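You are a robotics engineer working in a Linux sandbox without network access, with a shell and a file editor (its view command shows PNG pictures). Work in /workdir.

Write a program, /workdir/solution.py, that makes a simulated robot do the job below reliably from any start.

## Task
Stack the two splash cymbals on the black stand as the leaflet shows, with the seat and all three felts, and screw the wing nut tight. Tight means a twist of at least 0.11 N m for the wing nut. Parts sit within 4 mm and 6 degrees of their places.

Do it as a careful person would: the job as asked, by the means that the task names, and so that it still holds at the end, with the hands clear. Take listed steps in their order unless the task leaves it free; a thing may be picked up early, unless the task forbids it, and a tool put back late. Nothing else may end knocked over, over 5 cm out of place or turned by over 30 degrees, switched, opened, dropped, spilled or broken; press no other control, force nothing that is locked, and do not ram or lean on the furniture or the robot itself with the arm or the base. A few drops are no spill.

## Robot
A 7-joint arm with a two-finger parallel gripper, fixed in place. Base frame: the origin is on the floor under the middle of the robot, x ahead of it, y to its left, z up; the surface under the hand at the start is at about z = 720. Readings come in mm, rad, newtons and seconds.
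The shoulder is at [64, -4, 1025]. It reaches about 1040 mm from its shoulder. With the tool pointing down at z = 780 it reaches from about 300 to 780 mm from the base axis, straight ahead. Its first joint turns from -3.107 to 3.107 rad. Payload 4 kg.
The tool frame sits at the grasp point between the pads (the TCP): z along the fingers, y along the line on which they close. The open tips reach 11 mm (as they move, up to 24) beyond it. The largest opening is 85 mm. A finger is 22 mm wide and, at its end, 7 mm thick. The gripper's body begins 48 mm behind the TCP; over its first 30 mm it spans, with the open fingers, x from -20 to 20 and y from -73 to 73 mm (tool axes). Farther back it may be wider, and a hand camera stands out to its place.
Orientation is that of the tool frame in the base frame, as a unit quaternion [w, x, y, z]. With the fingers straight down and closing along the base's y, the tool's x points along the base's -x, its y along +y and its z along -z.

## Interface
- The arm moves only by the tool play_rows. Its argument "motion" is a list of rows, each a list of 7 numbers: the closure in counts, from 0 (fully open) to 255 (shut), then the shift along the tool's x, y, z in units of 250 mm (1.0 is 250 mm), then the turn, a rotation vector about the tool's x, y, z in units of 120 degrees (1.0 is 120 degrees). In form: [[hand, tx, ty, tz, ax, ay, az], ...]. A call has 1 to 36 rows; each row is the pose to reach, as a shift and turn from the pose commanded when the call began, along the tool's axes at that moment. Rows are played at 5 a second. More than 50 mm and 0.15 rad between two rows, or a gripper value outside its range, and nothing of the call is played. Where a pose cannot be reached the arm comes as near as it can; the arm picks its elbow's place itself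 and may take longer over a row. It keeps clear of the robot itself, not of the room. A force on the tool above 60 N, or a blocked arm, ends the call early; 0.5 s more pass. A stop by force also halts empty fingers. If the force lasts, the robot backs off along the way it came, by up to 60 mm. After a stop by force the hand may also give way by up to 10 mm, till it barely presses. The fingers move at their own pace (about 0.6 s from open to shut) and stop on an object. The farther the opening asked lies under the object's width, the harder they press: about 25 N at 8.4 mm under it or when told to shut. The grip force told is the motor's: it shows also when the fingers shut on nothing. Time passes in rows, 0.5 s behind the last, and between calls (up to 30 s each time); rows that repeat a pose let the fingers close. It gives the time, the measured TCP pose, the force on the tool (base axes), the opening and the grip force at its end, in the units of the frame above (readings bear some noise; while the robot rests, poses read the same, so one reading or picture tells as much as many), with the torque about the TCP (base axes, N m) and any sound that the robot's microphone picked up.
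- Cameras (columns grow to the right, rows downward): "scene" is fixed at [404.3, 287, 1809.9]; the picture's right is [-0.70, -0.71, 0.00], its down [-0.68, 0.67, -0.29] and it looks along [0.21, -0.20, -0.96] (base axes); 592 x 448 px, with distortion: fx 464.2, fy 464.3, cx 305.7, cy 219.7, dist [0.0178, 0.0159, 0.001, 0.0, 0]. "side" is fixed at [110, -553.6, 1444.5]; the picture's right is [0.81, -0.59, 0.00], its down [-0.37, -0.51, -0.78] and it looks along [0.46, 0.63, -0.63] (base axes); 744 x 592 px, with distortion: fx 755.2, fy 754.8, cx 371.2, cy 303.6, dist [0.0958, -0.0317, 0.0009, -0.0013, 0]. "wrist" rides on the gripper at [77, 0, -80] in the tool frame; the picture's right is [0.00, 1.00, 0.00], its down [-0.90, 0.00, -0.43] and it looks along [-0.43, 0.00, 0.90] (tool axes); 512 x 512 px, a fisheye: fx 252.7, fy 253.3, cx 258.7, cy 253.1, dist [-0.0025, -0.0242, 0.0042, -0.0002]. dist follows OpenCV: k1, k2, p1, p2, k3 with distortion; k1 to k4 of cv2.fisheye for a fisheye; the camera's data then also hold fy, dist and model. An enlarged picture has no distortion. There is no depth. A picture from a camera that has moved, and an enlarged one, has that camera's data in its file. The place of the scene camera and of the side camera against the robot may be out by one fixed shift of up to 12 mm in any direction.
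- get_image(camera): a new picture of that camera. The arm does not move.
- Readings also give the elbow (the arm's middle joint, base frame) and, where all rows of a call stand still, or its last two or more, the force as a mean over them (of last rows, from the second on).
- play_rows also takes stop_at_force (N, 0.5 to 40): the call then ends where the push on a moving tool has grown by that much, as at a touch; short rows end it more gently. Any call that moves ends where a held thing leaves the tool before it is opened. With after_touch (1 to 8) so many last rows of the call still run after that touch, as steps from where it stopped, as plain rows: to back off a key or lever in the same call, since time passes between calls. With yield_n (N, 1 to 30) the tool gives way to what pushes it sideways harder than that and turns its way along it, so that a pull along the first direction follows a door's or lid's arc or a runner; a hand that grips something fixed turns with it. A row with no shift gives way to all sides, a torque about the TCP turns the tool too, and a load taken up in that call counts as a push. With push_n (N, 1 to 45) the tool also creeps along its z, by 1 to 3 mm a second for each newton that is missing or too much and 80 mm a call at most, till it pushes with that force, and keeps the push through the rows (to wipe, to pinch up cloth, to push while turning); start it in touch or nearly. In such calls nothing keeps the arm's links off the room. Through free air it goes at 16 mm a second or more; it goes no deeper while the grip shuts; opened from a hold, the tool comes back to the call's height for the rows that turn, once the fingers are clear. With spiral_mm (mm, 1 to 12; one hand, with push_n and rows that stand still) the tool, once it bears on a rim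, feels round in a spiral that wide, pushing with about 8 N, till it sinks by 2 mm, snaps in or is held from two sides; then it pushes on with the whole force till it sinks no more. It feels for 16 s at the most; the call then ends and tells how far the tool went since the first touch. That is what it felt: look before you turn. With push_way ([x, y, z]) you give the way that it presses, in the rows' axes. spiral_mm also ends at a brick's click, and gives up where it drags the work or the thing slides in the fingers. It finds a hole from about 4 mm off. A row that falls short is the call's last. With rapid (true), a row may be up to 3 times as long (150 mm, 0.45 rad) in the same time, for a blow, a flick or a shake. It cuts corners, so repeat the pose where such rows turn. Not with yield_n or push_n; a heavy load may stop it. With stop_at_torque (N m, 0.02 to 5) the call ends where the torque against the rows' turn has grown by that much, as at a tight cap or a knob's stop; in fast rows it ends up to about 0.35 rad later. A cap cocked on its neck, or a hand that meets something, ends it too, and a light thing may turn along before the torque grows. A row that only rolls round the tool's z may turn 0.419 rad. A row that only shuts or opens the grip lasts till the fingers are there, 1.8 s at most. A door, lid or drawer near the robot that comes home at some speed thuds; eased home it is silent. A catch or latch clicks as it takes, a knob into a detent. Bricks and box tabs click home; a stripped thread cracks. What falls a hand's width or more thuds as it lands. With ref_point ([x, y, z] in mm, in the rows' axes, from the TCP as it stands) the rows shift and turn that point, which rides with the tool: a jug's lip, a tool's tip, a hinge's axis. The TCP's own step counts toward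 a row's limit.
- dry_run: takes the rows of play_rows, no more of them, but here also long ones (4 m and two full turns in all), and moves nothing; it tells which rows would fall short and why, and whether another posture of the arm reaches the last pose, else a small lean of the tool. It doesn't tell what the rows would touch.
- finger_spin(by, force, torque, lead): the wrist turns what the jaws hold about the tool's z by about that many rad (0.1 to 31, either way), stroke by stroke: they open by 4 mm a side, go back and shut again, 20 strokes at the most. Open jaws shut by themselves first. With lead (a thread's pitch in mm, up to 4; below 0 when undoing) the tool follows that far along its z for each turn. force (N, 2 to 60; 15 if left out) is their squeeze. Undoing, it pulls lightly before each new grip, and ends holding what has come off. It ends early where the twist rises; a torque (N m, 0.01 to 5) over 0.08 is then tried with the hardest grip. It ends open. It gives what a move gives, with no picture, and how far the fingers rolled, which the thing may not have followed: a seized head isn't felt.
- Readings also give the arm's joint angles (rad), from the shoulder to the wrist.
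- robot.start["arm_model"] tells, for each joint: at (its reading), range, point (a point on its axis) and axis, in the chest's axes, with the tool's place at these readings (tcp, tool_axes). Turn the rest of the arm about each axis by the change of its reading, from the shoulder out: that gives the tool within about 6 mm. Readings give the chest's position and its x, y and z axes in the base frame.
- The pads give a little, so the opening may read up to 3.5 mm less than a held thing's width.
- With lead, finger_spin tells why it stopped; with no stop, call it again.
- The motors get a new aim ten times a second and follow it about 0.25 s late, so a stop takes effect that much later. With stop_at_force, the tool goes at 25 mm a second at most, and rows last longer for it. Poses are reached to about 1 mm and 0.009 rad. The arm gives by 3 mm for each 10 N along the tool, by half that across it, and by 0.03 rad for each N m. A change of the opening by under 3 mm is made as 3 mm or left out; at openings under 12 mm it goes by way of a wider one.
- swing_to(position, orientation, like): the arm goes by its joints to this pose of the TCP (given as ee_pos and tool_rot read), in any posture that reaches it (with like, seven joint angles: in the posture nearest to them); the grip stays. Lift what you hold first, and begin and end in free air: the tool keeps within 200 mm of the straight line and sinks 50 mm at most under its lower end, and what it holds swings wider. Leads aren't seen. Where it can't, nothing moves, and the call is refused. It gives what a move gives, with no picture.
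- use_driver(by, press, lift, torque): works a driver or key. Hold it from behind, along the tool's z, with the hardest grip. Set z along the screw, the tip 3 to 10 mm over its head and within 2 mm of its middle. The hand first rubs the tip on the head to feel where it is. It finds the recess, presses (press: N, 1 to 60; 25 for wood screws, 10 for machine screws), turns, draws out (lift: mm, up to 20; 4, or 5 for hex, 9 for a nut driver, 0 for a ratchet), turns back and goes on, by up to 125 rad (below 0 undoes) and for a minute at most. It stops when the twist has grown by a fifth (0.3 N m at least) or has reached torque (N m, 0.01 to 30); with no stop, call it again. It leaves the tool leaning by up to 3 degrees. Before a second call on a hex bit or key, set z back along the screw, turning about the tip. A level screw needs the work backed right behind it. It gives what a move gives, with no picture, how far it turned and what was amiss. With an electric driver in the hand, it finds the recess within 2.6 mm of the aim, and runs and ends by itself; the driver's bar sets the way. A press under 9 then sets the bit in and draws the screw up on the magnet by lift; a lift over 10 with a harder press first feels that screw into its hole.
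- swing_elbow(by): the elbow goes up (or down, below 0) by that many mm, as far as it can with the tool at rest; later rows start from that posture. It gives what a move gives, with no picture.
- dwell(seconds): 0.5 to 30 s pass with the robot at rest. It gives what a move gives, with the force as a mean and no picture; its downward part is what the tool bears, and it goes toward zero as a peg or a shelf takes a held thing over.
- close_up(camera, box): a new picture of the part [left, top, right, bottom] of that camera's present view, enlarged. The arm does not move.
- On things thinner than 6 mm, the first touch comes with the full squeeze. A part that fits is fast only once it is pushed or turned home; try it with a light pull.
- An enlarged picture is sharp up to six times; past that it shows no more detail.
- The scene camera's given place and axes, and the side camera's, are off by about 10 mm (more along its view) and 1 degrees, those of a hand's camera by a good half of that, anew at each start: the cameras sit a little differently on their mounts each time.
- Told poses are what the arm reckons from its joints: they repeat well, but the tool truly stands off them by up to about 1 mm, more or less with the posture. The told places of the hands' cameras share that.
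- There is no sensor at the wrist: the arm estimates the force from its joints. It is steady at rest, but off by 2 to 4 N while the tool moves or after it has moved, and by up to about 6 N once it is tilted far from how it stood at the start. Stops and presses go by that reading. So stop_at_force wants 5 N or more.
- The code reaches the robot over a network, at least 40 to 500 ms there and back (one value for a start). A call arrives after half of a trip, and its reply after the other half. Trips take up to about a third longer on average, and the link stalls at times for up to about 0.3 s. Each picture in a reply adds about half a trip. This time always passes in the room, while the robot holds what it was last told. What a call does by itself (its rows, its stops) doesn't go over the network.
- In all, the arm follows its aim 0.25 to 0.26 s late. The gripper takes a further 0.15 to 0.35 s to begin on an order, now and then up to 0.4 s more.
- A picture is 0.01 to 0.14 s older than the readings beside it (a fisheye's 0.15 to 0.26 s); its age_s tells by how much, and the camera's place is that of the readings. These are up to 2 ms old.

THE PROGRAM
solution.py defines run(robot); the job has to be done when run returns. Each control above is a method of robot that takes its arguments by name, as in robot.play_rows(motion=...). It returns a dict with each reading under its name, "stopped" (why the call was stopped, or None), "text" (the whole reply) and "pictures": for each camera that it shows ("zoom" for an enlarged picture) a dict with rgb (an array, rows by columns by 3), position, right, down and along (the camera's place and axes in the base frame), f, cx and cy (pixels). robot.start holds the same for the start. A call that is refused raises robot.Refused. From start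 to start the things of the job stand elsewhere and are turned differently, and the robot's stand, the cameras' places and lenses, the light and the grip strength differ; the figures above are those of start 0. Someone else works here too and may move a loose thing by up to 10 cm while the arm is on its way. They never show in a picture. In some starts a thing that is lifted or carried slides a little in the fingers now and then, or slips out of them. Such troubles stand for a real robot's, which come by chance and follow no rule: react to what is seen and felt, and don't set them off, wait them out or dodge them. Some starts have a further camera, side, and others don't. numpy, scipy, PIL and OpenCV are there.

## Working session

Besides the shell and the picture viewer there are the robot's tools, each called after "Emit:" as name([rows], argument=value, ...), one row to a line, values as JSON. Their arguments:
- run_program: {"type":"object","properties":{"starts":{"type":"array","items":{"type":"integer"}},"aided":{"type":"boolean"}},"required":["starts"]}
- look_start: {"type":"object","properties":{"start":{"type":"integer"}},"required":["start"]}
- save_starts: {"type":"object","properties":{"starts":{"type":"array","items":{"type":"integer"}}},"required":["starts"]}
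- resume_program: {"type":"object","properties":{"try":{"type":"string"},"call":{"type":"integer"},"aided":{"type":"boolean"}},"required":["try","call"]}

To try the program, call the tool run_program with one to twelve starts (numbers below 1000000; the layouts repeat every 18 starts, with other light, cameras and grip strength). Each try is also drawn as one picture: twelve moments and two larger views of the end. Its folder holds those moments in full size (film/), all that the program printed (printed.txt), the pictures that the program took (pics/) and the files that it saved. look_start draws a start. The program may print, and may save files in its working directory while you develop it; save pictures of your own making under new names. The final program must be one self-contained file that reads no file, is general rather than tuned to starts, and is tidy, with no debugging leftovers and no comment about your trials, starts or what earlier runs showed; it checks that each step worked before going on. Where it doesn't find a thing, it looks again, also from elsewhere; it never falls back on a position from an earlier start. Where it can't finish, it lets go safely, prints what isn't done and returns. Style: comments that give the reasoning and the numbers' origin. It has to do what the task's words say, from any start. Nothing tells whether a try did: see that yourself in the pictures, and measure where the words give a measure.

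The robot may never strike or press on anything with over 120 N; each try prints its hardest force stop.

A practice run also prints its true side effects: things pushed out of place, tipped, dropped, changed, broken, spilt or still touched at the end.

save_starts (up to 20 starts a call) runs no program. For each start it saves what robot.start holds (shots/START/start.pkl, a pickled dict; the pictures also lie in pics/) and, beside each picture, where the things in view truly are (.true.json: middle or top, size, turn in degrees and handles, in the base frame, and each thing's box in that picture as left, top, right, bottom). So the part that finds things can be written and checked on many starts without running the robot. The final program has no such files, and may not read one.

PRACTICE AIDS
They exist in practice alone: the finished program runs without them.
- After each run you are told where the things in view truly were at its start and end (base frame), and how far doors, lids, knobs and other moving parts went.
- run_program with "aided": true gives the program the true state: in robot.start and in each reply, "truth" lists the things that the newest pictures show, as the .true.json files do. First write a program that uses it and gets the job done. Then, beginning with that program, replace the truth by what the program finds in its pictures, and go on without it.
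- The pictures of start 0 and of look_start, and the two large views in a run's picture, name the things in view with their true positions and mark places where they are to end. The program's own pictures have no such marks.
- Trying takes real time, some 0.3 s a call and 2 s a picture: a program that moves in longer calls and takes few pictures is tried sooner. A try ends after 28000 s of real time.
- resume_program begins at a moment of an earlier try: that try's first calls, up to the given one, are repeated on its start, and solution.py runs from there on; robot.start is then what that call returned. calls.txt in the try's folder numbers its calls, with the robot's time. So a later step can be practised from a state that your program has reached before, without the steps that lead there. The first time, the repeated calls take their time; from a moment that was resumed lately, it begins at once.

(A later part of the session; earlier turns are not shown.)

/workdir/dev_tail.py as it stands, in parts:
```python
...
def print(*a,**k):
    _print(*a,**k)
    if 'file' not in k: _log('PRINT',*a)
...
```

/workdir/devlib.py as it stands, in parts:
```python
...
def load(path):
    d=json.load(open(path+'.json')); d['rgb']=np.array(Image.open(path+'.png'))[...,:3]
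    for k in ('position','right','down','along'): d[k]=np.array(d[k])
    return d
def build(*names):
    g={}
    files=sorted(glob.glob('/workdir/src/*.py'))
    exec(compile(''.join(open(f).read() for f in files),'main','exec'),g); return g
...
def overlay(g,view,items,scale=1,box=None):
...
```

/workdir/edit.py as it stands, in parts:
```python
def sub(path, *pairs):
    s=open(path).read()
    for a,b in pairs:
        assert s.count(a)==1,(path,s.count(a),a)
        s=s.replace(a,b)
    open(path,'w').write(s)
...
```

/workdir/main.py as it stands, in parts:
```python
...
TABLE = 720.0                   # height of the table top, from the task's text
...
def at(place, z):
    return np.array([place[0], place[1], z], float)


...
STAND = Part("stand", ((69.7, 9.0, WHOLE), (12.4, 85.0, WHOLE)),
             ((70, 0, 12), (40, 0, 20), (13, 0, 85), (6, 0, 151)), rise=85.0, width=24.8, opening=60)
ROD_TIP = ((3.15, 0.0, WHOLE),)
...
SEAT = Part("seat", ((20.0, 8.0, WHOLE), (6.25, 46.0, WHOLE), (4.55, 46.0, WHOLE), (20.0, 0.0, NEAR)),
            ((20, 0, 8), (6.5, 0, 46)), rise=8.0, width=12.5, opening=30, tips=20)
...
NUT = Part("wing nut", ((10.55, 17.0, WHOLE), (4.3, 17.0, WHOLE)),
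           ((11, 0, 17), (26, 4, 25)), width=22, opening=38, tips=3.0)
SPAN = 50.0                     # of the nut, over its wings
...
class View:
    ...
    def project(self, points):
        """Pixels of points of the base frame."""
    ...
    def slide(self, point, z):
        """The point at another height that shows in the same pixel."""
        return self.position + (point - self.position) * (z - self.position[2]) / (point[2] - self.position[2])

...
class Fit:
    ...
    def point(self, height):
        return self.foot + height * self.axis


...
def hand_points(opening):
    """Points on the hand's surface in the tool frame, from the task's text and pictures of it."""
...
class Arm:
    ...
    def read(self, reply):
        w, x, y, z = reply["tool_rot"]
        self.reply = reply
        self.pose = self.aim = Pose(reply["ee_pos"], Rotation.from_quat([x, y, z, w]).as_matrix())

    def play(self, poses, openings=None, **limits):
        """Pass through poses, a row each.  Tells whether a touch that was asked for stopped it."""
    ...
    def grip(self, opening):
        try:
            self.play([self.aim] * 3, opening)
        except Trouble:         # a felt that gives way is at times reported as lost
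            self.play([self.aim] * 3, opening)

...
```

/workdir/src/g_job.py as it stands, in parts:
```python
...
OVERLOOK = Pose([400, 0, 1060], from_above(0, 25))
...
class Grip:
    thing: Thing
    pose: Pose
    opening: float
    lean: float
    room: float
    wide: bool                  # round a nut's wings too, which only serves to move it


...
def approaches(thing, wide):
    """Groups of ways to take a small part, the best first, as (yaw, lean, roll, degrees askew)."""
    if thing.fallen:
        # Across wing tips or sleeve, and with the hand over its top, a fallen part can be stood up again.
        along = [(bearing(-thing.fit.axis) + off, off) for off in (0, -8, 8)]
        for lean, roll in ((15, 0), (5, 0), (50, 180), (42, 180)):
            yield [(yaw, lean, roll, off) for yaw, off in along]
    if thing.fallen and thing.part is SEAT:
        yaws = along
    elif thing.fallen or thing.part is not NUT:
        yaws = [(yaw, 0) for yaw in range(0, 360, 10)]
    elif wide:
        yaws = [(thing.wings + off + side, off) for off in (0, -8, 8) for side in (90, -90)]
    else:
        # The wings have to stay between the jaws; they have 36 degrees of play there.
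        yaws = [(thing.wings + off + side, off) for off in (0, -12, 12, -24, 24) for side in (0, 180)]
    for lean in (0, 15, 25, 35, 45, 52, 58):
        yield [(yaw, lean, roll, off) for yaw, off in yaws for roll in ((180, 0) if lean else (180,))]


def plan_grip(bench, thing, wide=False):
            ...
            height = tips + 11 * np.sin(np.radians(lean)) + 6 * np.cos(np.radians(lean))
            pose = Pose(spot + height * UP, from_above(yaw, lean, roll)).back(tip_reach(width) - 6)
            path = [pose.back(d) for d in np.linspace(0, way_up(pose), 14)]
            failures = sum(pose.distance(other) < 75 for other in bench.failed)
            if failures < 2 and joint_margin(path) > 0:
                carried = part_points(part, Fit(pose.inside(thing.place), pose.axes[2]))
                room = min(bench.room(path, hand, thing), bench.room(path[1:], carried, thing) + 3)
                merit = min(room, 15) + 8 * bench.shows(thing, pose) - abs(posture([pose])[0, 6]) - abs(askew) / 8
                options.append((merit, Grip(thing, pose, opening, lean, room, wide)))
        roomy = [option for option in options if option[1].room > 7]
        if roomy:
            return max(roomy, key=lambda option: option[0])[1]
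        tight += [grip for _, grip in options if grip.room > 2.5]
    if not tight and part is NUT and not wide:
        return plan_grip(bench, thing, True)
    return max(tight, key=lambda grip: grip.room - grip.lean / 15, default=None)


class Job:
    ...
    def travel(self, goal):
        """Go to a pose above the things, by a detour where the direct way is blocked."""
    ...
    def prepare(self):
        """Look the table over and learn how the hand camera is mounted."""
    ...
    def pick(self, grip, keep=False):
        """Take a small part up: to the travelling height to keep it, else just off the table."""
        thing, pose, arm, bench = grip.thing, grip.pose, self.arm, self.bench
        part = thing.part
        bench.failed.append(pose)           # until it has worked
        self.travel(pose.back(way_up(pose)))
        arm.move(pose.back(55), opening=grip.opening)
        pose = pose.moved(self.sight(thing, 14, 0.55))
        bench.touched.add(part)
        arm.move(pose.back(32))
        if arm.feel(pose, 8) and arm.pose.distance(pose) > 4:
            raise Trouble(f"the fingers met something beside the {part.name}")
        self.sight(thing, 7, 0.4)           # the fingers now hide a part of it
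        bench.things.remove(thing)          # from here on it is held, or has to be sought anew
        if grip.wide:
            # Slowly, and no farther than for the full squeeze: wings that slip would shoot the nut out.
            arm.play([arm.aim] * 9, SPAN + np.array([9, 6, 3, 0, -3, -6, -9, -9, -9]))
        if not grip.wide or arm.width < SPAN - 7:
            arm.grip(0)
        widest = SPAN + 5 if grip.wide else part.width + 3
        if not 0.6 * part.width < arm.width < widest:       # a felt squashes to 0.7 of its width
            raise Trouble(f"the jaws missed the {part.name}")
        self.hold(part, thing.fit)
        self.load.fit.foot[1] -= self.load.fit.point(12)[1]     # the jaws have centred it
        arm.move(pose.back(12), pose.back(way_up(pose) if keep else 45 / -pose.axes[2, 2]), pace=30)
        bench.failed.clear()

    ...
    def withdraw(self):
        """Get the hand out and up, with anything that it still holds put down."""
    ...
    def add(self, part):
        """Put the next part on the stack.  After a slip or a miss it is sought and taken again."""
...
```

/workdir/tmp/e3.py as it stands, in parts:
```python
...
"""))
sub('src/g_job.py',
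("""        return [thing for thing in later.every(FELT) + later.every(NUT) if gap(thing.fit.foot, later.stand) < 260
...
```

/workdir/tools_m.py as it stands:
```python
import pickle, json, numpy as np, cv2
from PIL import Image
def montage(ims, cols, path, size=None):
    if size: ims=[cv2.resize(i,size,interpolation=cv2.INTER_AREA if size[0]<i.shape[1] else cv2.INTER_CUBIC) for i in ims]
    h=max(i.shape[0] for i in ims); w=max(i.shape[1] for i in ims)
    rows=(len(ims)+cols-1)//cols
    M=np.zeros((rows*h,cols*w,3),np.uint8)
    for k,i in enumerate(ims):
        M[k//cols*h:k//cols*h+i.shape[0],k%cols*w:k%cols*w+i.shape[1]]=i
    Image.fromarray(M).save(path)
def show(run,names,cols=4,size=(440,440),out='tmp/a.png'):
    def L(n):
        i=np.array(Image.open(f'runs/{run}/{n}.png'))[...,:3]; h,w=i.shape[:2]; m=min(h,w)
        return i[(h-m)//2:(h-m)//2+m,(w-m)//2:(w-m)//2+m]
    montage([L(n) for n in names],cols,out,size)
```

```bash
cd /workdir && cat > tmp/r112.py <<'E'
import sys; sys.path.insert(0,'/workdir')
from devlib import *
sys.path.insert(0,'/workdir/tmp'); from mg import mg
g=build(); D='/workdir/runs/031_start112/pics/'
W=sorted(glob.glob(D+'*_wrist.png'))
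mount=g['calibrate']([load(f[:-4]) for f in W[1:4]]); print(mount)
T=np.array([621,68,733.]); items=[]
for f in sorted(glob.glob(D+'*_zoom.png'))[10:75]:
    v=g['View'](load(f[:-4]),mount); u=v.project(T); h,w=v.colours.shape[:2]
    if np.abs(u-[w/2,h/2]).max()<w*0.33:
        c=v.position+v.axes@np.array([(w/2-v.picture['cx'])/v.picture['f'],(h/2-v.picture['cy'])/v.picture['f'],1])
        place=v.slide(c,720.); F=g['find_fallen'](v,g['SEAT'],place,30)
        print(f[-12:-9],place,F.point(23),'dir %.0f tilt %.0f sup %.2f'%(g['bearing'](F.axis),F.tilt,F.support))
        items.append((overlay(g,v,[([(r,z,'whole') for R,b,*e in g['TUBES'][g['SEAT']] for r in (R,b) for z in e],F)]),f[-12:-9]))
mg(items[:8],'/workdir/tmp/m.png',4,330)
E
python3 tmp/r112.py
```

```text
[  6.24   0.23 -11.33  -0.01  -0.     0.01]
039 [630.63  94.14 720.  ] [618.75  67.05 733.82] dir -108 tilt 109 sup 0.87
043 [630.63  94.14 720.  ] [618.69  66.74 733.88] dir -108 tilt 109 sup 0.85
044 [618.45  47.35 720.  ] [618.81  66.87 733.87] dir -109 tilt 109 sup 0.86
056 [633.57 112.3  720.  ] [600.72  74.86 734.52] dir -142 tilt 105 sup 0.48
061 [614.3   92.34 720.  ] [619.64  66.34 733.95] dir -106 tilt 108 sup 0.52
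069 [671.77 111.18 720.  ] [631.04  85.77 735.36] dir 153 tilt 101 sup 0.38
070 [638.96  67.26 720.  ] [619.01  67.45 733.66] dir -108 tilt 110 sup 0.90
071 [616.61 120.17 720.  ] [633.91 108.19 737.81] dir 70 tilt 88 sup 0.40
082 [661.06  76.1  720.  ] [627.54  72.13 731.22] dir 119 tilt 124 sup 0.65
084 [629.46  42.62 720.  ] [627.95  72.06 731.14] dir 120 tilt 125 sup 0.63
088 [611.33  88.18 720.  ] [619.94  66.73 733.9 ] dir -108 tilt 109 sup 0.82
091 [614.46  -2.11 720.  ] [587.03  -2.38 732.09] dir 178 tilt 119 sup 0.48
095 [631.5   90.62 720.  ] [618.76  66.97 733.83] dir -108 tilt 109 sup 0.88
099 [631.55  90.62 720.  ] [618.72  66.98 733.83] dir -108 tilt 109 sup 0.88
100 [612.93  46.59 720.  ] [618.77  66.98 733.86] dir -108 tilt 109 sup 0.88
114 [634.87 109.88 720.  ] [618.26  74.09 731.64] dir -113 tilt 122 sup 0.51
120 [615.52  93.35 720.  ] [620.04  66.45 733.83] dir -105 tilt 109 sup 0.54
121 [654.35  66.28 720.  ] [619.6   66.65 734.05] dir -108 tilt 108 sup 0.54
125 [667.42 109.58 720.  ] [630.78  85.03 734.94] dir 155 tilt 103 sup 0.39
127 [633.86  66.43 720.  ] [618.8   67.42 733.59] dir -108 tilt 110 sup 0.90
128 [612.48 119.15 720.  ] [630.79  98.14 734.69] dir 67 tilt 104 sup 0.39
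130 [613.09  -0.15 720.  ] [585.77   4.63 733.69] dir 166 tilt 110 sup 0.52
138 [660.39  74.79 720.  ] [629.96  72.85 731.15] dir 117 tilt 125 sup 0.55
139 [629.27  39.22 720.  ] [627.13  71.89 731.29] dir 117 tilt 124 sup 0.63
```

View /workdir/tmp/m.png

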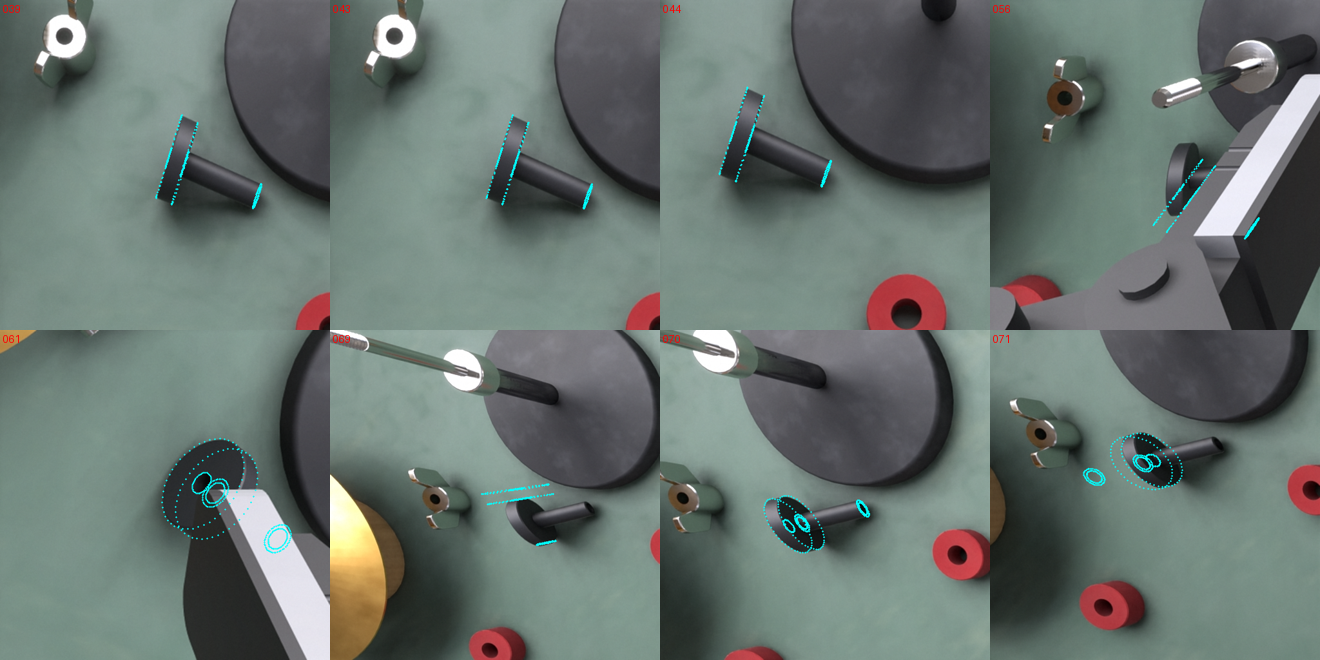

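```bash
cd /workdir && cp -r src src_v5 && python3 - <<'E'
from edit import *
sub('src/a_parts.py',
('((70, 0, 12), (40, 0, 20), (13, 0, 85), (6, 0, 151)), rise=85.0, width=24.8, opening=60)',
 '((70, 0, 11), (48, 0, 20), (13, 0, 85), (6, 0, 151)), rise=85.0, width=24.8, opening=60)'))
sub('src/g_job.py',
('''    opening: float
    lean: float
    room: float
    wide: bool                  # round a nut's wings too, which only serves to move it
''','''    width: float                # of the part, where the jaws take it
    opening: float
    lean: float
    room: float
    wide: bool                  # across a nut's wings or a seat's disc, which only serves to move it
'''),
('# Across wing tips or sleeve, and with the hand over its top, a fallen part can be stood up again.','# From its sides, and with the hand over its top, a fallen part can be stood up again.'),
('        yaws = along\n','        yaws = along + [(yaw + 180, off) for yaw, off in along if wide]\n'),
('''    if wide:
        # One wing of a fallen nut may lie on the table, so the finger tips have to skim that.
        width, opening, tips = SPAN, SPAN + 16, 0.0 if thing.fallen else 6.0
    else:
        width, opening, tips = part.width, part.opening, 1.5 if thing.fallen else part.tips
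    spot, hand = at(thing.fit.point(30 if part is SEAT else 16), TABLE), hand_points(opening)    # sleeve or wings
''','''    if part is SEAT and thing.fallen:
        # By its sleeve, or else by its disc, whose middle lies higher than the rim of the stand's base.
        width, from_foot, tips = (2 * part.radius, 4, 13.6) if wide else (part.width, 30, 1.5)
    elif wide:
        # One wing of a fallen nut may lie on the table, so the finger tips have to skim that.
        width, from_foot, tips = SPAN, 16, 0.0 if thing.fallen else 6.0
    else:
        width, from_foot, tips = part.width, 0, part.tips
    opening = width + 16 if wide else part.opening
    spot, hand = at(thing.fit.point(from_foot), TABLE), hand_points(opening)
'''),
('Grip(thing, pose, opening, lean, room, wide)','Grip(thing, pose, width, opening, lean, room, wide)'),
('    if not tight and part is NUT and not wide:','    if not tight and not wide and (part is NUT or thing.fallen):'),
('arm.play([arm.aim] * 9, SPAN + np.array(','arm.play([arm.aim] * 9, grip.width + np.array('),
('if not grip.wide or arm.width < SPAN - 7:','if not grip.wide or arm.width < grip.width - 7:'),
('widest = SPAN + 5 if grip.wide else part.width + 3','widest = grip.width + (5 if grip.wide else 3)'))
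E
python3 - <<'E'
import sys; sys.path.insert(0,'/workdir')
import re
print(open('/workdir/runs/031_start112/calls.txt').read().split('\n')[20:38])
E
cat > x_res.py <<'E'

def _run(robot):
    job=Job(robot); job.withdraw(); job.prepare(); job.bench.touched.add(SEAT)
    job.add(SEAT); job.withdraw(); job.travel(OVERLOOK)
E
./mk.sh x_res.py; awk 'length>120' main.py
```

```text
['21 48.7 s close_up', '22 50.8 s play_rows', '23 52.2 s play_rows', '24 54.2 s play_rows', '25 55.5 s play_rows', '26 57.2 s play_rows', '27 61.3 s swing_to', '28 63.8 s play_rows', '29 63.9 s get_image', '30 64.3 s close_up', '31 65.3 s close_up', '32 67.1 s get_image', '33 67.5 s close_up', '34 68.5 s close_up', '35 70.1 s close_up', '36 71.6 s close_up', '37 73.2 s close_up', '38 74.9 s close_up']
1840 solution.py
```

```bash
cd /workdir && ls && cat x_res.py && cat mk.sh && diff -r src src_v5
```

```text
chk.py
cym.py
dev_tail.py
devlib.py
drops.py
edit.py
exp.py
exp1.py
exp_post.py
lg.sh
lib0.py
m2.py
m3.py
main.py
meas.py
mk.sh
pics
runs
shots
sl.sh
slid.py
solution.py
src
src_v1
src_v2
src_v3
src_v4
src_v5
start0
t1.py
t10.py
t11.py
t12.py
t13.py
t14.py
t15.py
t16.py
t17.py
t2.py
t3.py
t4.py
t5.py
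t6.py
t7.py
t8.py
t9.py
tmp
tools_m.py
x_drop.py
x_drop2.py
x_felt.py
x_nut.py
x_res.py
x_seat.py
x_seat2.py
x_stand.py

def _run(robot):
    job=Job(robot); job.withdraw(); job.prepare(); job.bench.touched.add(SEAT)
    job.add(SEAT); job.withdraw(); job.travel(OVERLOOK)
#!/bin/bash
cd /workdir; cat src/*.py > main.py
if [ "$1" = final ]; then cp main.py solution.py; else cat main.py dev_tail.py $1 > solution.py; fi
python3 -c "import ast;ast.parse(open('solution.py').read())" && wc -l solution.py
diff -r src/a_parts.py src_v5/a_parts.py
25c25
<              ((70, 0, 11), (48, 0, 20), (13, 0, 85), (6, 0, 151)), rise=85.0, width=24.8, opening=60)
---
>              ((70, 0, 12), (40, 0, 20), (13, 0, 85), (6, 0, 151)), rise=85.0, width=24.8, opening=60)
diff -r src/g_job.py src_v5/g_job.py
21d20
<     width: float                # of the part, where the jaws take it
25c24
<     wide: bool                  # across a nut's wings or a seat's disc, which only serves to move it
---
>     wide: bool                  # round a nut's wings too, which only serves to move it
36c35
<         # From its sides, and with the hand over its top, a fallen part can be stood up again.
---
>         # Across wing tips or sleeve, and with the hand over its top, a fallen part can be stood up again.
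41c40
<         yaws = along + [(yaw + 180, off) for yaw, off in along if wide]
---
>         yaws = along
57,60c56
<     if part is SEAT and thing.fallen:
<         # By its sleeve, or else by its disc, whose middle lies higher than the rim of the stand's base.
<         width, from_foot, tips = (2 * part.radius, 4, 13.6) if wide else (part.width, 30, 1.5)
<     elif wide:
---
>     if wide:
62c58
<         width, from_foot, tips = SPAN, 16, 0.0 if thing.fallen else 6.0
---
>         width, opening, tips = SPAN, SPAN + 16, 0.0 if thing.fallen else 6.0
64,66c60,61
<         width, from_foot, tips = part.width, 0, part.tips
<     opening = width + 16 if wide else part.opening
<     spot, hand = at(thing.fit.point(from_foot), TABLE), hand_points(opening)
---
>         width, opening, tips = part.width, part.opening, 1.5 if thing.fallen else part.tips
>     spot, hand = at(thing.fit.point(30 if part is SEAT else 16), TABLE), hand_points(opening)    # sleeve or wings
79c74
<                 options.append((merit, Grip(thing, pose, width, opening, lean, room, wide)))
---
>                 options.append((merit, Grip(thing, pose, opening, lean, room, wide)))
84c79
<     if not tight and not wide and (part is NUT or thing.fallen):
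---
>     if not tight and part is NUT and not wide:
244,245c239,240
<             arm.play([arm.aim] * 9, grip.width + np.array([9, 6, 3, 0, -3, -6, -9, -9, -9]))
<         if not grip.wide or arm.width < grip.width - 7:
---
>             arm.play([arm.aim] * 9, SPAN + np.array([9, 6, 3, 0, -3, -6, -9, -9, -9]))
>         if not grip.wide or arm.width < SPAN - 7:
247c242
<         widest = grip.width + (5 if grip.wide else 3)
---
>         widest = SPAN + 5 if grip.wide else part.width + 3
```

```bash
cd /workdir && ls runs | tail -20 && cat runs/031_start112/calls.txt | head -50
```

```text
029_start49
029_start71
029_start83
030_start45
030_start46
030_start49
030_start71
030_start83
031_start102
031_start103
031_start104
031_start105
031_start106
031_start107
031_start108
031_start109
031_start110
031_start111
031_start112
031_start113
1 8.8 s swing_to
2 9.0 s get_image
3 9.4 s close_up
4 10.4 s close_up
5 10.9 s close_up
6 16.8 s swing_to
7 17.0 s get_image
8 27.7 s swing_to
9 27.8 s get_image
10 29.6 s close_up
11 30.5 s close_up
12 31.0 s close_up
13 36.9 s swing_to
14 37.1 s get_image
15 37.5 s close_up
16 43.4 s swing_to
17 45.1 s play_rows
18 45.2 s close_up
19 46.5 s play_rows
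20 48.6 s play_rows
21 48.7 s close_up
22 50.8 s play_rows
23 52.2 s play_rows
24 54.2 s play_rows
25 55.5 s play_rows
26 57.2 s play_rows
27 61.3 s swing_to
28 63.8 s play_rows
29 63.9 s get_image
30 64.3 s close_up
31 65.3 s close_up
32 67.1 s get_image
33 67.5 s close_up
34 68.5 s close_up
35 70.1 s close_up
36 71.6 s close_up
37 73.2 s close_up
38 74.9 s close_up
39 80.4 s swing_to
40 80.6 s close_up
41 83.3 s swing_to
42 83.4 s get_image
43 83.8 s close_up
44 84.8 s close_up
45 86.3 s close_up
46 90.4 s swing_to
47 90.5 s get_image
48 91.0 s close_up
49 92.0 s close_up
50 93.6 s close_up
```

Emit:
resume_program(try="031_start112", call=28, aided=true)

```text
start 112: the program ran to its end; ended at 64 s after 1 calls; force stops 0; side effects: none; picture: runs/032_start112/film.png
truly, at the start (base frame, mm): cymbal stand middle [681.0, -7.0, 795.0], turned -95.0 degrees; cymbal seat middle [761.0, 128.0, 743.0], turned 107.0 degrees; cymbal felt middle [848.0, -40.0, 726.0], turned 19.0 degrees; large splash cymbal middle [717.0, 258.0, 780.0], turned -116.0 degrees; cymbal felt middle [545.0, 9.0, 726.0], turned -102.0 degrees; small splash cymbal middle [587.0, -208.0, 781.0], turned -96.0 degrees; cymbal felt middle [573.0, 208.0, 726.0], turned -6.0 degrees; wing nut middle [689.0, 141.0, 732.0], turned 153.0 degrees
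truly, at the end (base frame, mm): cymbal stand middle [681.0, -7.0, 795.0], turned -95.0 degrees; cymbal seat middle [621.0, 68.0, 733.0], turned -147.0 degrees; cymbal felt middle [848.0, -40.0, 726.0], turned 19.0 degrees; large splash cymbal middle [717.0, 258.0, 780.0], turned -116.0 degrees; cymbal felt middle [545.0, 9.0, 726.0], turned -102.0 degrees; small splash cymbal middle [587.0, -208.0, 781.0], turned -96.0 degrees; cymbal felt middle [573.0, 208.0, 726.0], turned -6.0 degrees; wing nut middle [689.0, 141.0, 732.0], turned 153.0 degrees; cymbal rest middle [587.0, -208.0, 760.0], turned -96.0 degrees
date
    self.stand_seen = self.find_stand(view)
                      ~~~~~~~~~~~~~~~^^^^^^
  File "solution.py", line 893, in find_stand
    fit = self.look_at_stand(place)
  File "solution.py", line 882, in look_at_stand
    return find(self.eyes.close(guess.point(part.rings[0][1]), part.radius + 15), part.rings[:1], guess, 12)
                ~~~~~~~~~~~~~~~^^^^^^^^^^^^^^^^^^^^^^^^^^^^^^^^^^^^^^^^^^^^^^^^^
  File "solution.py", line 746, in close
    lens = View(self.robot.start["pictures"][camera], self.mount[camera])
                ~~~~~~~~~~~~~~~~~~~~~~~~~~~~^^^^^^^^
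KeyError: 'wrist'
```

```bash
cd /workdir && cat src/a_head.py src/a_parts.py src/b_view.py src/e_arm.py
```

```text
"""Stack two splash cymbals on their stand and tighten the wing nut.

The leaflet's order is: seat (disc down), felt, large cymbal (bell up), felt,
small cymbal (bell up), felt, wing nut.  Every part is a body of revolution, so
one routine finds them all: it fits their circular edges in the pictures.  A part
and the rod are measured in the same picture just before they meet, so that the
camera's errors and any slide in the fingers drop out.

Lengths are in mm and angles in degrees, unless a comment says otherwise.
"""
from contextlib import suppress
from copy import copy
from dataclasses import dataclass
from itertools import product

import cv2
import numpy as np
from scipy.optimize import least_squares
from scipy.spatial.transform import Rotation

UP = np.array([0.0, 0.0, 1.0])
TABLE = 720.0                   # height of the table top, from the task's text


class Trouble(Exception):
    """A step did not go as it should."""


class OutOfReach(Trouble):
    """The arm can't get to a pose."""


def rot(axis, degrees):
    return Rotation.from_euler(axis, degrees, degrees=True).as_matrix()


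def rotvec(vector):
    return Rotation.from_rotvec(vector).as_matrix()


def unit(vector):
    return vector / np.linalg.norm(vector, axis=-1, keepdims=True)


def tipping(start, goal):
    """The shortest turn, as a rotation vector, from one direction to another."""
    return np.cross(start, goal) / max(np.sinc(np.arccos(np.clip(start @ goal, -1, 1)) / np.pi), 0.01)


def at(place, z):
    return np.array([place[0], place[1], z], float)


def gap(a, b):
    """Distance between two places, seen from above."""
    return float(np.hypot(a[0] - b[0], a[1] - b[1]))


def bearing(vector):
    return float(np.degrees(np.arctan2(vector[1], vector[0])))


def wrap(angle, period=360.0):
    return (angle + period / 2) % period - period / 2


# ---------------------------------------------------------------- the parts
# All sizes were measured in enlarged pictures.  Heights count from a part's foot, the face
# that it rests on; a cymbal's foot is the underside of its bell.

WHOLE, NEAR = "whole", "near half"


@dataclass(frozen=True)
class Part:
    name: str
    rings: tuple                # circular edges: (radius, height, how much of it shows)
    solids: tuple               # cylinders that enclose it: (radius, from, to)
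    rise: float = 0.0           # how much higher the next part lies on the stack
    width: float = 0.0          # where the jaws take it
    opening: float = 0.0        # of the jaws, to go round it
    tips: float = 0.0           # height of the finger tips when they hold it

    @property
    def radius(self):
        return max(radius for radius, _, _ in self.solids)


STAND = Part("stand", ((69.7, 9.0, WHOLE), (12.4, 85.0, WHOLE)),
             ((70, 0, 11), (48, 0, 20), (13, 0, 85), (6, 0, 151)), rise=85.0, width=24.8, opening=60)
ROD_TIP = ((3.15, 0.0, WHOLE),)
ROD_TOP = TABLE + 151.0
SLEEVE_TOP = TABLE + 131.0      # of the seat, once it is on the stand
PITCH = 1.25                    # of the rod's thread
REST = Part("rest", (), ((50, 0, 15), (17, 0, 70), (6, 0, 80)), rise=69.6)

SEAT = Part("seat", ((20.0, 8.0, WHOLE), (6.25, 46.0, WHOLE), (4.55, 46.0, WHOLE), (20.0, 0.0, NEAR)),
            ((20, 0, 8), (6.5, 0, 46)), rise=8.0, width=12.5, opening=30, tips=20)
FELT = Part("felt", ((19.0, 12.7, WHOLE), (7.5, 12.7, WHOLE), (19.0, 0.0, NEAR)),
            ((19, 0, 13),), rise=12.7, width=38, opening=54, tips=3.5)
NUT = Part("wing nut", ((10.55, 17.0, WHOLE), (4.3, 17.0, WHOLE)),
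           ((11, 0, 17), (26, 4, 25)), width=22, opening=38, tips=3.0)
SPAN = 50.0                     # of the nut, over its wings
# A wing's outline as (radius, height), from the top of the body round to its foot.
WING = ((10.0, 17.0), (15.0, 25.2), (22.5, 25.0), (25.0, 21.5), (23.6, 10.0), (11.0, 2.5))
LARGE = Part("large cymbal", ((100.0, -21.0, WHOLE), (7.5, 1.3, WHOLE)),
             ((100, -22, -17), (75, -18, -13), (39, -14, 2)), rise=1.5)
SMALL = Part("small cymbal", ((76.0, -18.0, WHOLE), (7.5, 1.3, WHOLE)),
             ((76, -19, -13), (39, -14, 2)), rise=1.5)
CYMBALS = (LARGE, SMALL)
ORDER = (SEAT, FELT, LARGE, FELT, SMALL, FELT, NUT)


# ---------------------------------------------------------------- pictures

class View:
    """A picture with its lens and the pose of its camera."""

    def __init__(self, picture, mount=np.zeros(6)):
        self.picture = picture
        self.colours = np.asarray(picture["rgb"], np.float32)[..., :3]
        told = np.column_stack([picture[k] for k in ("right", "down", "along")])
        # mount: the camera's shift and turn (rad) from where it is told to be.
        self.position = np.asarray(picture["position"], float) + told @ mount[:3]
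        self.axes = told @ rotvec(mount[3:])

    def project(self, points):
        """Pixels of points of the base frame."""
        lens = self.picture
        x, y, z = np.moveaxis((np.asarray(points, float) - self.position) @ self.axes, -1, 0)
        if lens.get("model") == "fisheye":
            r = np.maximum(np.hypot(x, y), 1e-9)
            t = np.minimum(np.arctan2(r, z), 1.5)
            scale = t * np.polyval([*lens["dist"][::-1], 1], t * t) / r
            a, b = x * scale, y * scale
        else:
            a, b = x / np.maximum(z, 1e-3), y / np.maximum(z, 1e-3)
            if lens.get("dist") is not None:
                k1, k2, p1, p2, k3 = lens["dist"]
                q = np.minimum(a * a + b * b, 2.0)
                scale = np.polyval([k3, k2, k1, 1], q)
                a, b = (a * scale + 2 * p1 * a * b + p2 * (q + 2 * a * a),
                        b * scale + 2 * p2 * a * b + p1 * (q + 2 * b * b))
        return np.stack([lens["f"] * a + lens["cx"],
                         (lens.get("fy") or lens["f"]) * b + lens["cy"]], -1)

    def slide(self, point, z):
        """The point at another height that shows in the same pixel."""
        return self.position + (point - self.position) * (z - self.position[2]) / (point[2] - self.position[2])

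    def unsquashed(self, pose, ratio):
        """The view as if what the jaws have squashed to a share of its width were round again."""
        view, across = copy(self), pose.axes[:, 1]
        view.axes = self.axes + (ratio - 1) * np.outer(across, across @ self.axes)
        view.position = self.position + (1 / ratio - 1) * across * (across @ (self.position - pose.position))
        return view

    def holds(self, pixels, margin=2):
        """Which pixels lie in the picture; a fisheye's corners are black."""
        height, width = self.colours.shape[:2]
        inside = ((pixels >= margin) & (pixels <= (width - 1 - margin, height - 1 - margin))).all(-1)
        if self.picture.get("model") == "fisheye":
            centre = (self.picture["cx"], self.picture["cy"])
            inside &= np.linalg.norm(pixels - centre, axis=-1) < 0.5 * width - margin
        return inside

    def plan(self, points):
        """The colours at a grid of points, and which of them are in view."""
        pixels = self.project(points)
        return sample(self.colours, pixels), self.holds(pixels)


def sample(image, pixels):
    """Interpolated values of an image at an array (rows, columns, 2) of pixels."""
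    return cv2.remap(image, pixels.astype(np.float32), None, cv2.INTER_LINEAR,
                     borderMode=cv2.BORDER_REPLICATE)


def grid(centre, half, step, normal=UP):
    """A plane grid of points; when it is level, rows run along x and columns along y."""
    x, y = np.meshgrid(*(np.arange(-h, h + step / 2, step) for h in np.broadcast_to(half, 2)), indexing="ij")
    return centre + np.stack([x, y], -1) @ rotvec(tipping(UP, normal)).T[:2]


def blur(image, sigma):
    return cv2.GaussianBlur(image, (0, 0), sigma)


def disc(radius):
    size = 2 * int(round(radius)) + 1
    return cv2.getStructuringElement(cv2.MORPH_ELLIPSE, (size, size))


# ---------------------------------------------------------------- poses and reach

class Pose:
    """A place of the TCP and the tool's axes there."""

    def __init__(self, position, axes):
        self.position, self.axes = np.array(position, float), np.array(axes, float)

    def moved(self, shift):
        return Pose(self.position + shift, self.axes)

    def back(self, distance):
        return self.moved(-distance * self.axes[:, 2])

    def lifted(self, z):
        return Pose(at(self.position, z), self.axes)

    def rolled(self, degrees):
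        return Pose(self.position, self.axes @ rot("z", degrees))

    def outside(self, points):
        """Points of the tool frame, in the base frame."""
        return points @ self.axes.T + self.position

    def inside(self, points):
        return (points - self.position) @ self.axes

    def distance(self, other):
        """The way to another pose, with a degree counted as 3 mm."""
        turn = np.degrees(Rotation.from_matrix(self.axes.T @ other.axes).magnitude())
        return max(np.linalg.norm(other.position - self.position), 3 * turn)

    def steps(self, goal, pace=40.0, turn=7.5):
        """Evenly spaced poses on the straight way to a goal, which is the last of them."""
        shift = goal.position - self.position
        spin = Rotation.from_matrix(self.axes.T @ goal.axes).as_rotvec()
        count = int(max(np.linalg.norm(shift) / pace, np.degrees(np.linalg.norm(spin)) / turn)) + 1
        shares = np.arange(1, count + 1)[:, None] / count
        return [Pose(self.position + k * shift, self.axes @ r) for k, r in zip(shares, rotvec(shares * spin))]


def from_above(yaw, lean=0.0, roll=180.0):
    """Fingers down, leaning toward yaw; with roll 180 the camera is on the side of yaw."""
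    return rot("z", yaw) @ rot("y", 180 - lean) @ rot("z", roll)


def from_aside(yaw, pitch, flip):
    """Fingers toward yaw and pitched down, one above the other; flip 1 has the camera on the left."""
    return rot("z", yaw) @ rot("y", pitch) @ np.array([[0, 0, 1], [flip, 0, 0], [0, flip, 0]])


# The arm, after robot.start["arm_model"]: shoulder, link lengths, and joint ranges (rad) less
# a margin.  The plans keep the elbow straight above the line from shoulder to wrist.
SHOULDER = np.array([60.0, 0.0, 1025.0])
UPPER_ARM, FOREARM, HAND = 420.8, 314.4, 309.5
JOINTS_FROM = np.array([-2.0, -1.5, -1.0, 0.3, -2.8, -1.92, -2.8])
JOINTS_TO = np.array([2.0, 2.0, 1.0, 2.44, 2.8, 1.92, 2.8])


def posture(poses):
    """Joint angles for each pose; the wrist bends down for grips from above, else up."""
    axes = np.array([p.axes for p in poses])
    wrist = np.array([p.position for p in poses]) - HAND * axes[:, :, 2] - SHOULDER
    swing = np.arctan2(wrist[:, 1], wrist[:, 0])
    cosine = ((wrist ** 2).sum(1) - UPPER_ARM ** 2 - FOREARM ** 2) / (2 * UPPER_ARM * FOREARM)
    elbow = np.arccos(np.clip(cosine, -1, 1))
    lift = (np.arctan2(np.hypot(wrist[:, 0], wrist[:, 1]), wrist[:, 2])
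            - np.arctan2(FOREARM * np.sin(elbow), UPPER_ARM + FOREARM * np.cos(elbow)))
    forearm = Rotation.from_euler("ZY", np.column_stack([swing, lift + elbow])).as_matrix()
    rest = forearm.transpose(0, 2, 1) @ axes
    bend = np.where(axes[:, 2, 2] < -0.5, 1.0, -1.0)
    return np.column_stack([
        swing, lift, 0 * lift, elbow, -np.arctan2(bend * rest[:, 1, 2], bend * rest[:, 0, 2]),
        bend * np.arccos(np.clip(rest[:, 2, 2], -1, 1)),
        np.arctan2(bend * rest[:, 2, 1], bend * rest[:, 2, 0])])


def joint_margin(poses):
    """How far (rad) the joints stay inside their ranges at these poses, and the wrist from being
    straight, where it would have to spin.  Below 0 they don't."""
    joints = posture(poses)
    return float(min(np.minimum(joints - JOINTS_FROM, JOINTS_TO - joints).min(), np.abs(joints[:, 5]).min() - 0.15))


def tool_pose(q):
    """The pose that seven joint angles give."""
    upper = Rotation.from_euler("ZYZ", [q[0], q[1], -q[2]]).as_matrix()
    fore = upper @ rotvec([0, q[3], 0])
    axes = fore @ Rotation.from_euler("ZYZ", [-q[4], q[5], np.pi - q[6]]).as_matrix()
    return Pose(SHOULDER + UPPER_ARM * upper[:, 2] + FOREARM * fore[:, 2] + HAND * axes[:, 2], axes)


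def swing_path(*postures):
    """The poses that the tool passes when the joints turn evenly from posture to posture."""
    return [tool_pose(q) for a, b in zip(postures, postures[1:]) for q in np.linspace(a, b, 16)]


CAMERA = np.array([[77.0, 0.0, -80.0]])     # the hand camera's place in the tool frame


def tip_reach(opening):
    """How far the finger tips stand beyond the TCP: 24 when shut, 11 when wide open."""
    return 24.0 - 13.0 * (opening / 85.0) ** 3


def hand_points(opening):
    """Points on the hand's surface in the tool frame, from the task's text and pictures of it."""
    half, tip, knuckle = opening / 2, tip_reach(opening), min(62 + 0.17 * opening, 73)
    outline = np.array([(11, half, tip - 37), (11, half, tip), (11, half + 7, tip), (11, half + 12.5, tip - 7),
                        (11, half + 12.5, tip - 37), (14, min(half + 32, 73), tip - 51), (20, knuckle, -62),
                        (20, knuckle, -80), (30, 40, -100)])
    edge = np.concatenate([np.linspace(a, b, 5) for a, b in zip(outline, outline[1:])])
    points = [edge * (x, y, 1) for x in (-1, -0.33, 0.33, 1) for y in (-1, 1)]
    boxes = (((-20, -37, -60), (20, 37, -48)), ((40, -15, -117), (98, 15, -84)),     # palm, camera
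             ((-54, -17, -121), (-34, 17, -84)), ((20, -45, -165), (80, 45, -138)))  # plug, wrist module
    for low, high in boxes:
        points.append(np.stack(np.meshgrid(*np.linspace(low, high, 4).T), -1).reshape(-1, 3))
    points += [ring_points(Fit([0, 0, z]), 46, 0, 12)[0] for z in range(-350, -90, 25)]
    return np.concatenate(points)


def part_points(part, fit):
    return np.concatenate([ring_points(fit, radius, height, 12 if radius < 30 else 36)[0]
                           for radius, *heights in part.solids for height in heights])


# ---------------------------------------------------------------- the robot

class Arm:
    """Motion in absolute poses, on top of the robot's relative rows."""

    def __init__(self, robot):
        self.robot = robot
        self.opening = 85.0
        self.read(robot.start)

    def read(self, reply):
        w, x, y, z = reply["tool_rot"]
        self.reply = reply
        self.pose = self.aim = Pose(reply["ee_pos"], Rotation.from_quat([x, y, z, w]).as_matrix())

    def play(self, poses, openings=None, **limits):
        """Pass through poses, a row each.  Tells whether a touch that was asked for stopped it."""
        openings = np.broadcast_to(self.opening if openings is None else openings, len(poses))
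        first, shortfalls = 0, 0
        while first < len(poses):
            batch, start = poses[first:first + 36], self.aim
            rows = [[255 * (1 - opening / 85), *start.inside(pose.position) / 250,
                     *Rotation.from_matrix(start.axes.T @ pose.axes).as_rotvec(degrees=True) / 120]
                    for pose, opening in zip(batch, openings[first:])]
            self.opening = float(openings[first + len(batch) - 1])
            self.read(self.robot.play_rows(motion=np.round(rows, 5).tolist(), **limits))
            if self.reply["stopped"]:
                if limits and "left the tool" not in self.reply["stopped"]:
                    return True
                raise Trouble(self.reply["stopped"])
            miss = self.pose.position - batch[-1].position
            if "push_n" in limits:
                first += len(batch)
            elif np.linalg.norm(miss) < 7:
                # Rows count from the commanded pose, which readings show only through a scatter.
                twist = Rotation.from_matrix(batch[-1].axes.T @ self.pose.axes).as_rotvec()
                self.aim = Pose(batch[-1].position + 0.25 * miss, batch[-1].axes @ rotvec(0.25 * twist))
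                first += len(batch)
            elif shortfalls < 2:
                # A row that falls short ends the call: take the path up again where the arm is.
                first += int(np.argmin([self.pose.distance(pose) for pose in batch]))
                shortfalls += 1
            else:
                raise OutOfReach("the arm fell short of its pose")
        return False

    def move(self, *goals, pace=40.0, opening=None):
        """Go through free air; a last row at rest lets the arm settle for a picture."""
        path = [self.aim]
        for goal in goals:
            path += path[-1].steps(goal, pace)
        self.play(path[1:] + path[-1:], opening)

    def feel(self, goal, force=6.0, pace=5.0):
        """Go slowly; tells whether something was met on the way."""
        return self.play(self.aim.steps(goal, pace), stop_at_force=force)

    def grip(self, opening):
        try:
            self.play([self.aim] * 3, opening)
        except Trouble:         # a felt that gives way is at times reported as lost
            self.play([self.aim] * 3, opening)

    def swing(self, goal):
        """Go by the joints, which also puts the elbow where the plans expect it.  Tells if it could."""
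        x, y, z, w = Rotation.from_matrix(goal.axes).as_quat().tolist()
        try:
            self.read(self.robot.swing_to(position=goal.position.tolist(), orientation=[w, x, y, z],
                                          like=posture([goal])[0].tolist()))
        except self.robot.Refused:
            return False
        if self.reply["stopped"]:
            raise Trouble(self.reply["stopped"])
        return True

    @property
    def width(self):
        return self.reply["gripper_width"]

    @property
    def twist(self):
        """Torque against a clockwise turn (N m); it bears an offset, so only its changes count."""
        return self.reply["torque"][2]


class Eyes:
    """Pictures from the hand camera and the scene camera, with their corrections."""

    def __init__(self, robot, arm):
        self.robot, self.arm, self.home = robot, arm, arm.pose
        self.mount = {"wrist": np.zeros(6), "scene": np.zeros(6)}

    def wide(self, camera="wrist"):
        return View(self.robot.get_image(camera=camera)["pictures"][camera], self.mount[camera])

    def close(self, spots, radius, camera="wrist"):
        """An enlarged picture that takes in everything within a radius of some spots."""
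        lens = View(self.robot.start["pictures"][camera], self.mount[camera])
        points = np.concatenate([ring_points(Fit(spot), radius, 0, 16)[0] for spot in np.atleast_2d(spots)])
        if camera == "wrist":
            points = self.home.outside(self.arm.pose.inside(points))
        pixels = lens.project(points)
        size = np.array(lens.colours.shape[1::-1])
        half = np.maximum(np.ptp(pixels, axis=0) / 2, size / 14)     # sharp up to six times
        middle = np.clip((pixels.max(0) + pixels.min(0)) / 2, size / 14, size * 13 / 14)
        box = np.r_[np.maximum(middle - half, 0), np.minimum(middle + half, size)]
        reply = self.robot.close_up(camera=camera, box=[int(round(v)) for v in box])
        return View(reply["pictures"]["zoom"], self.mount[camera])
```

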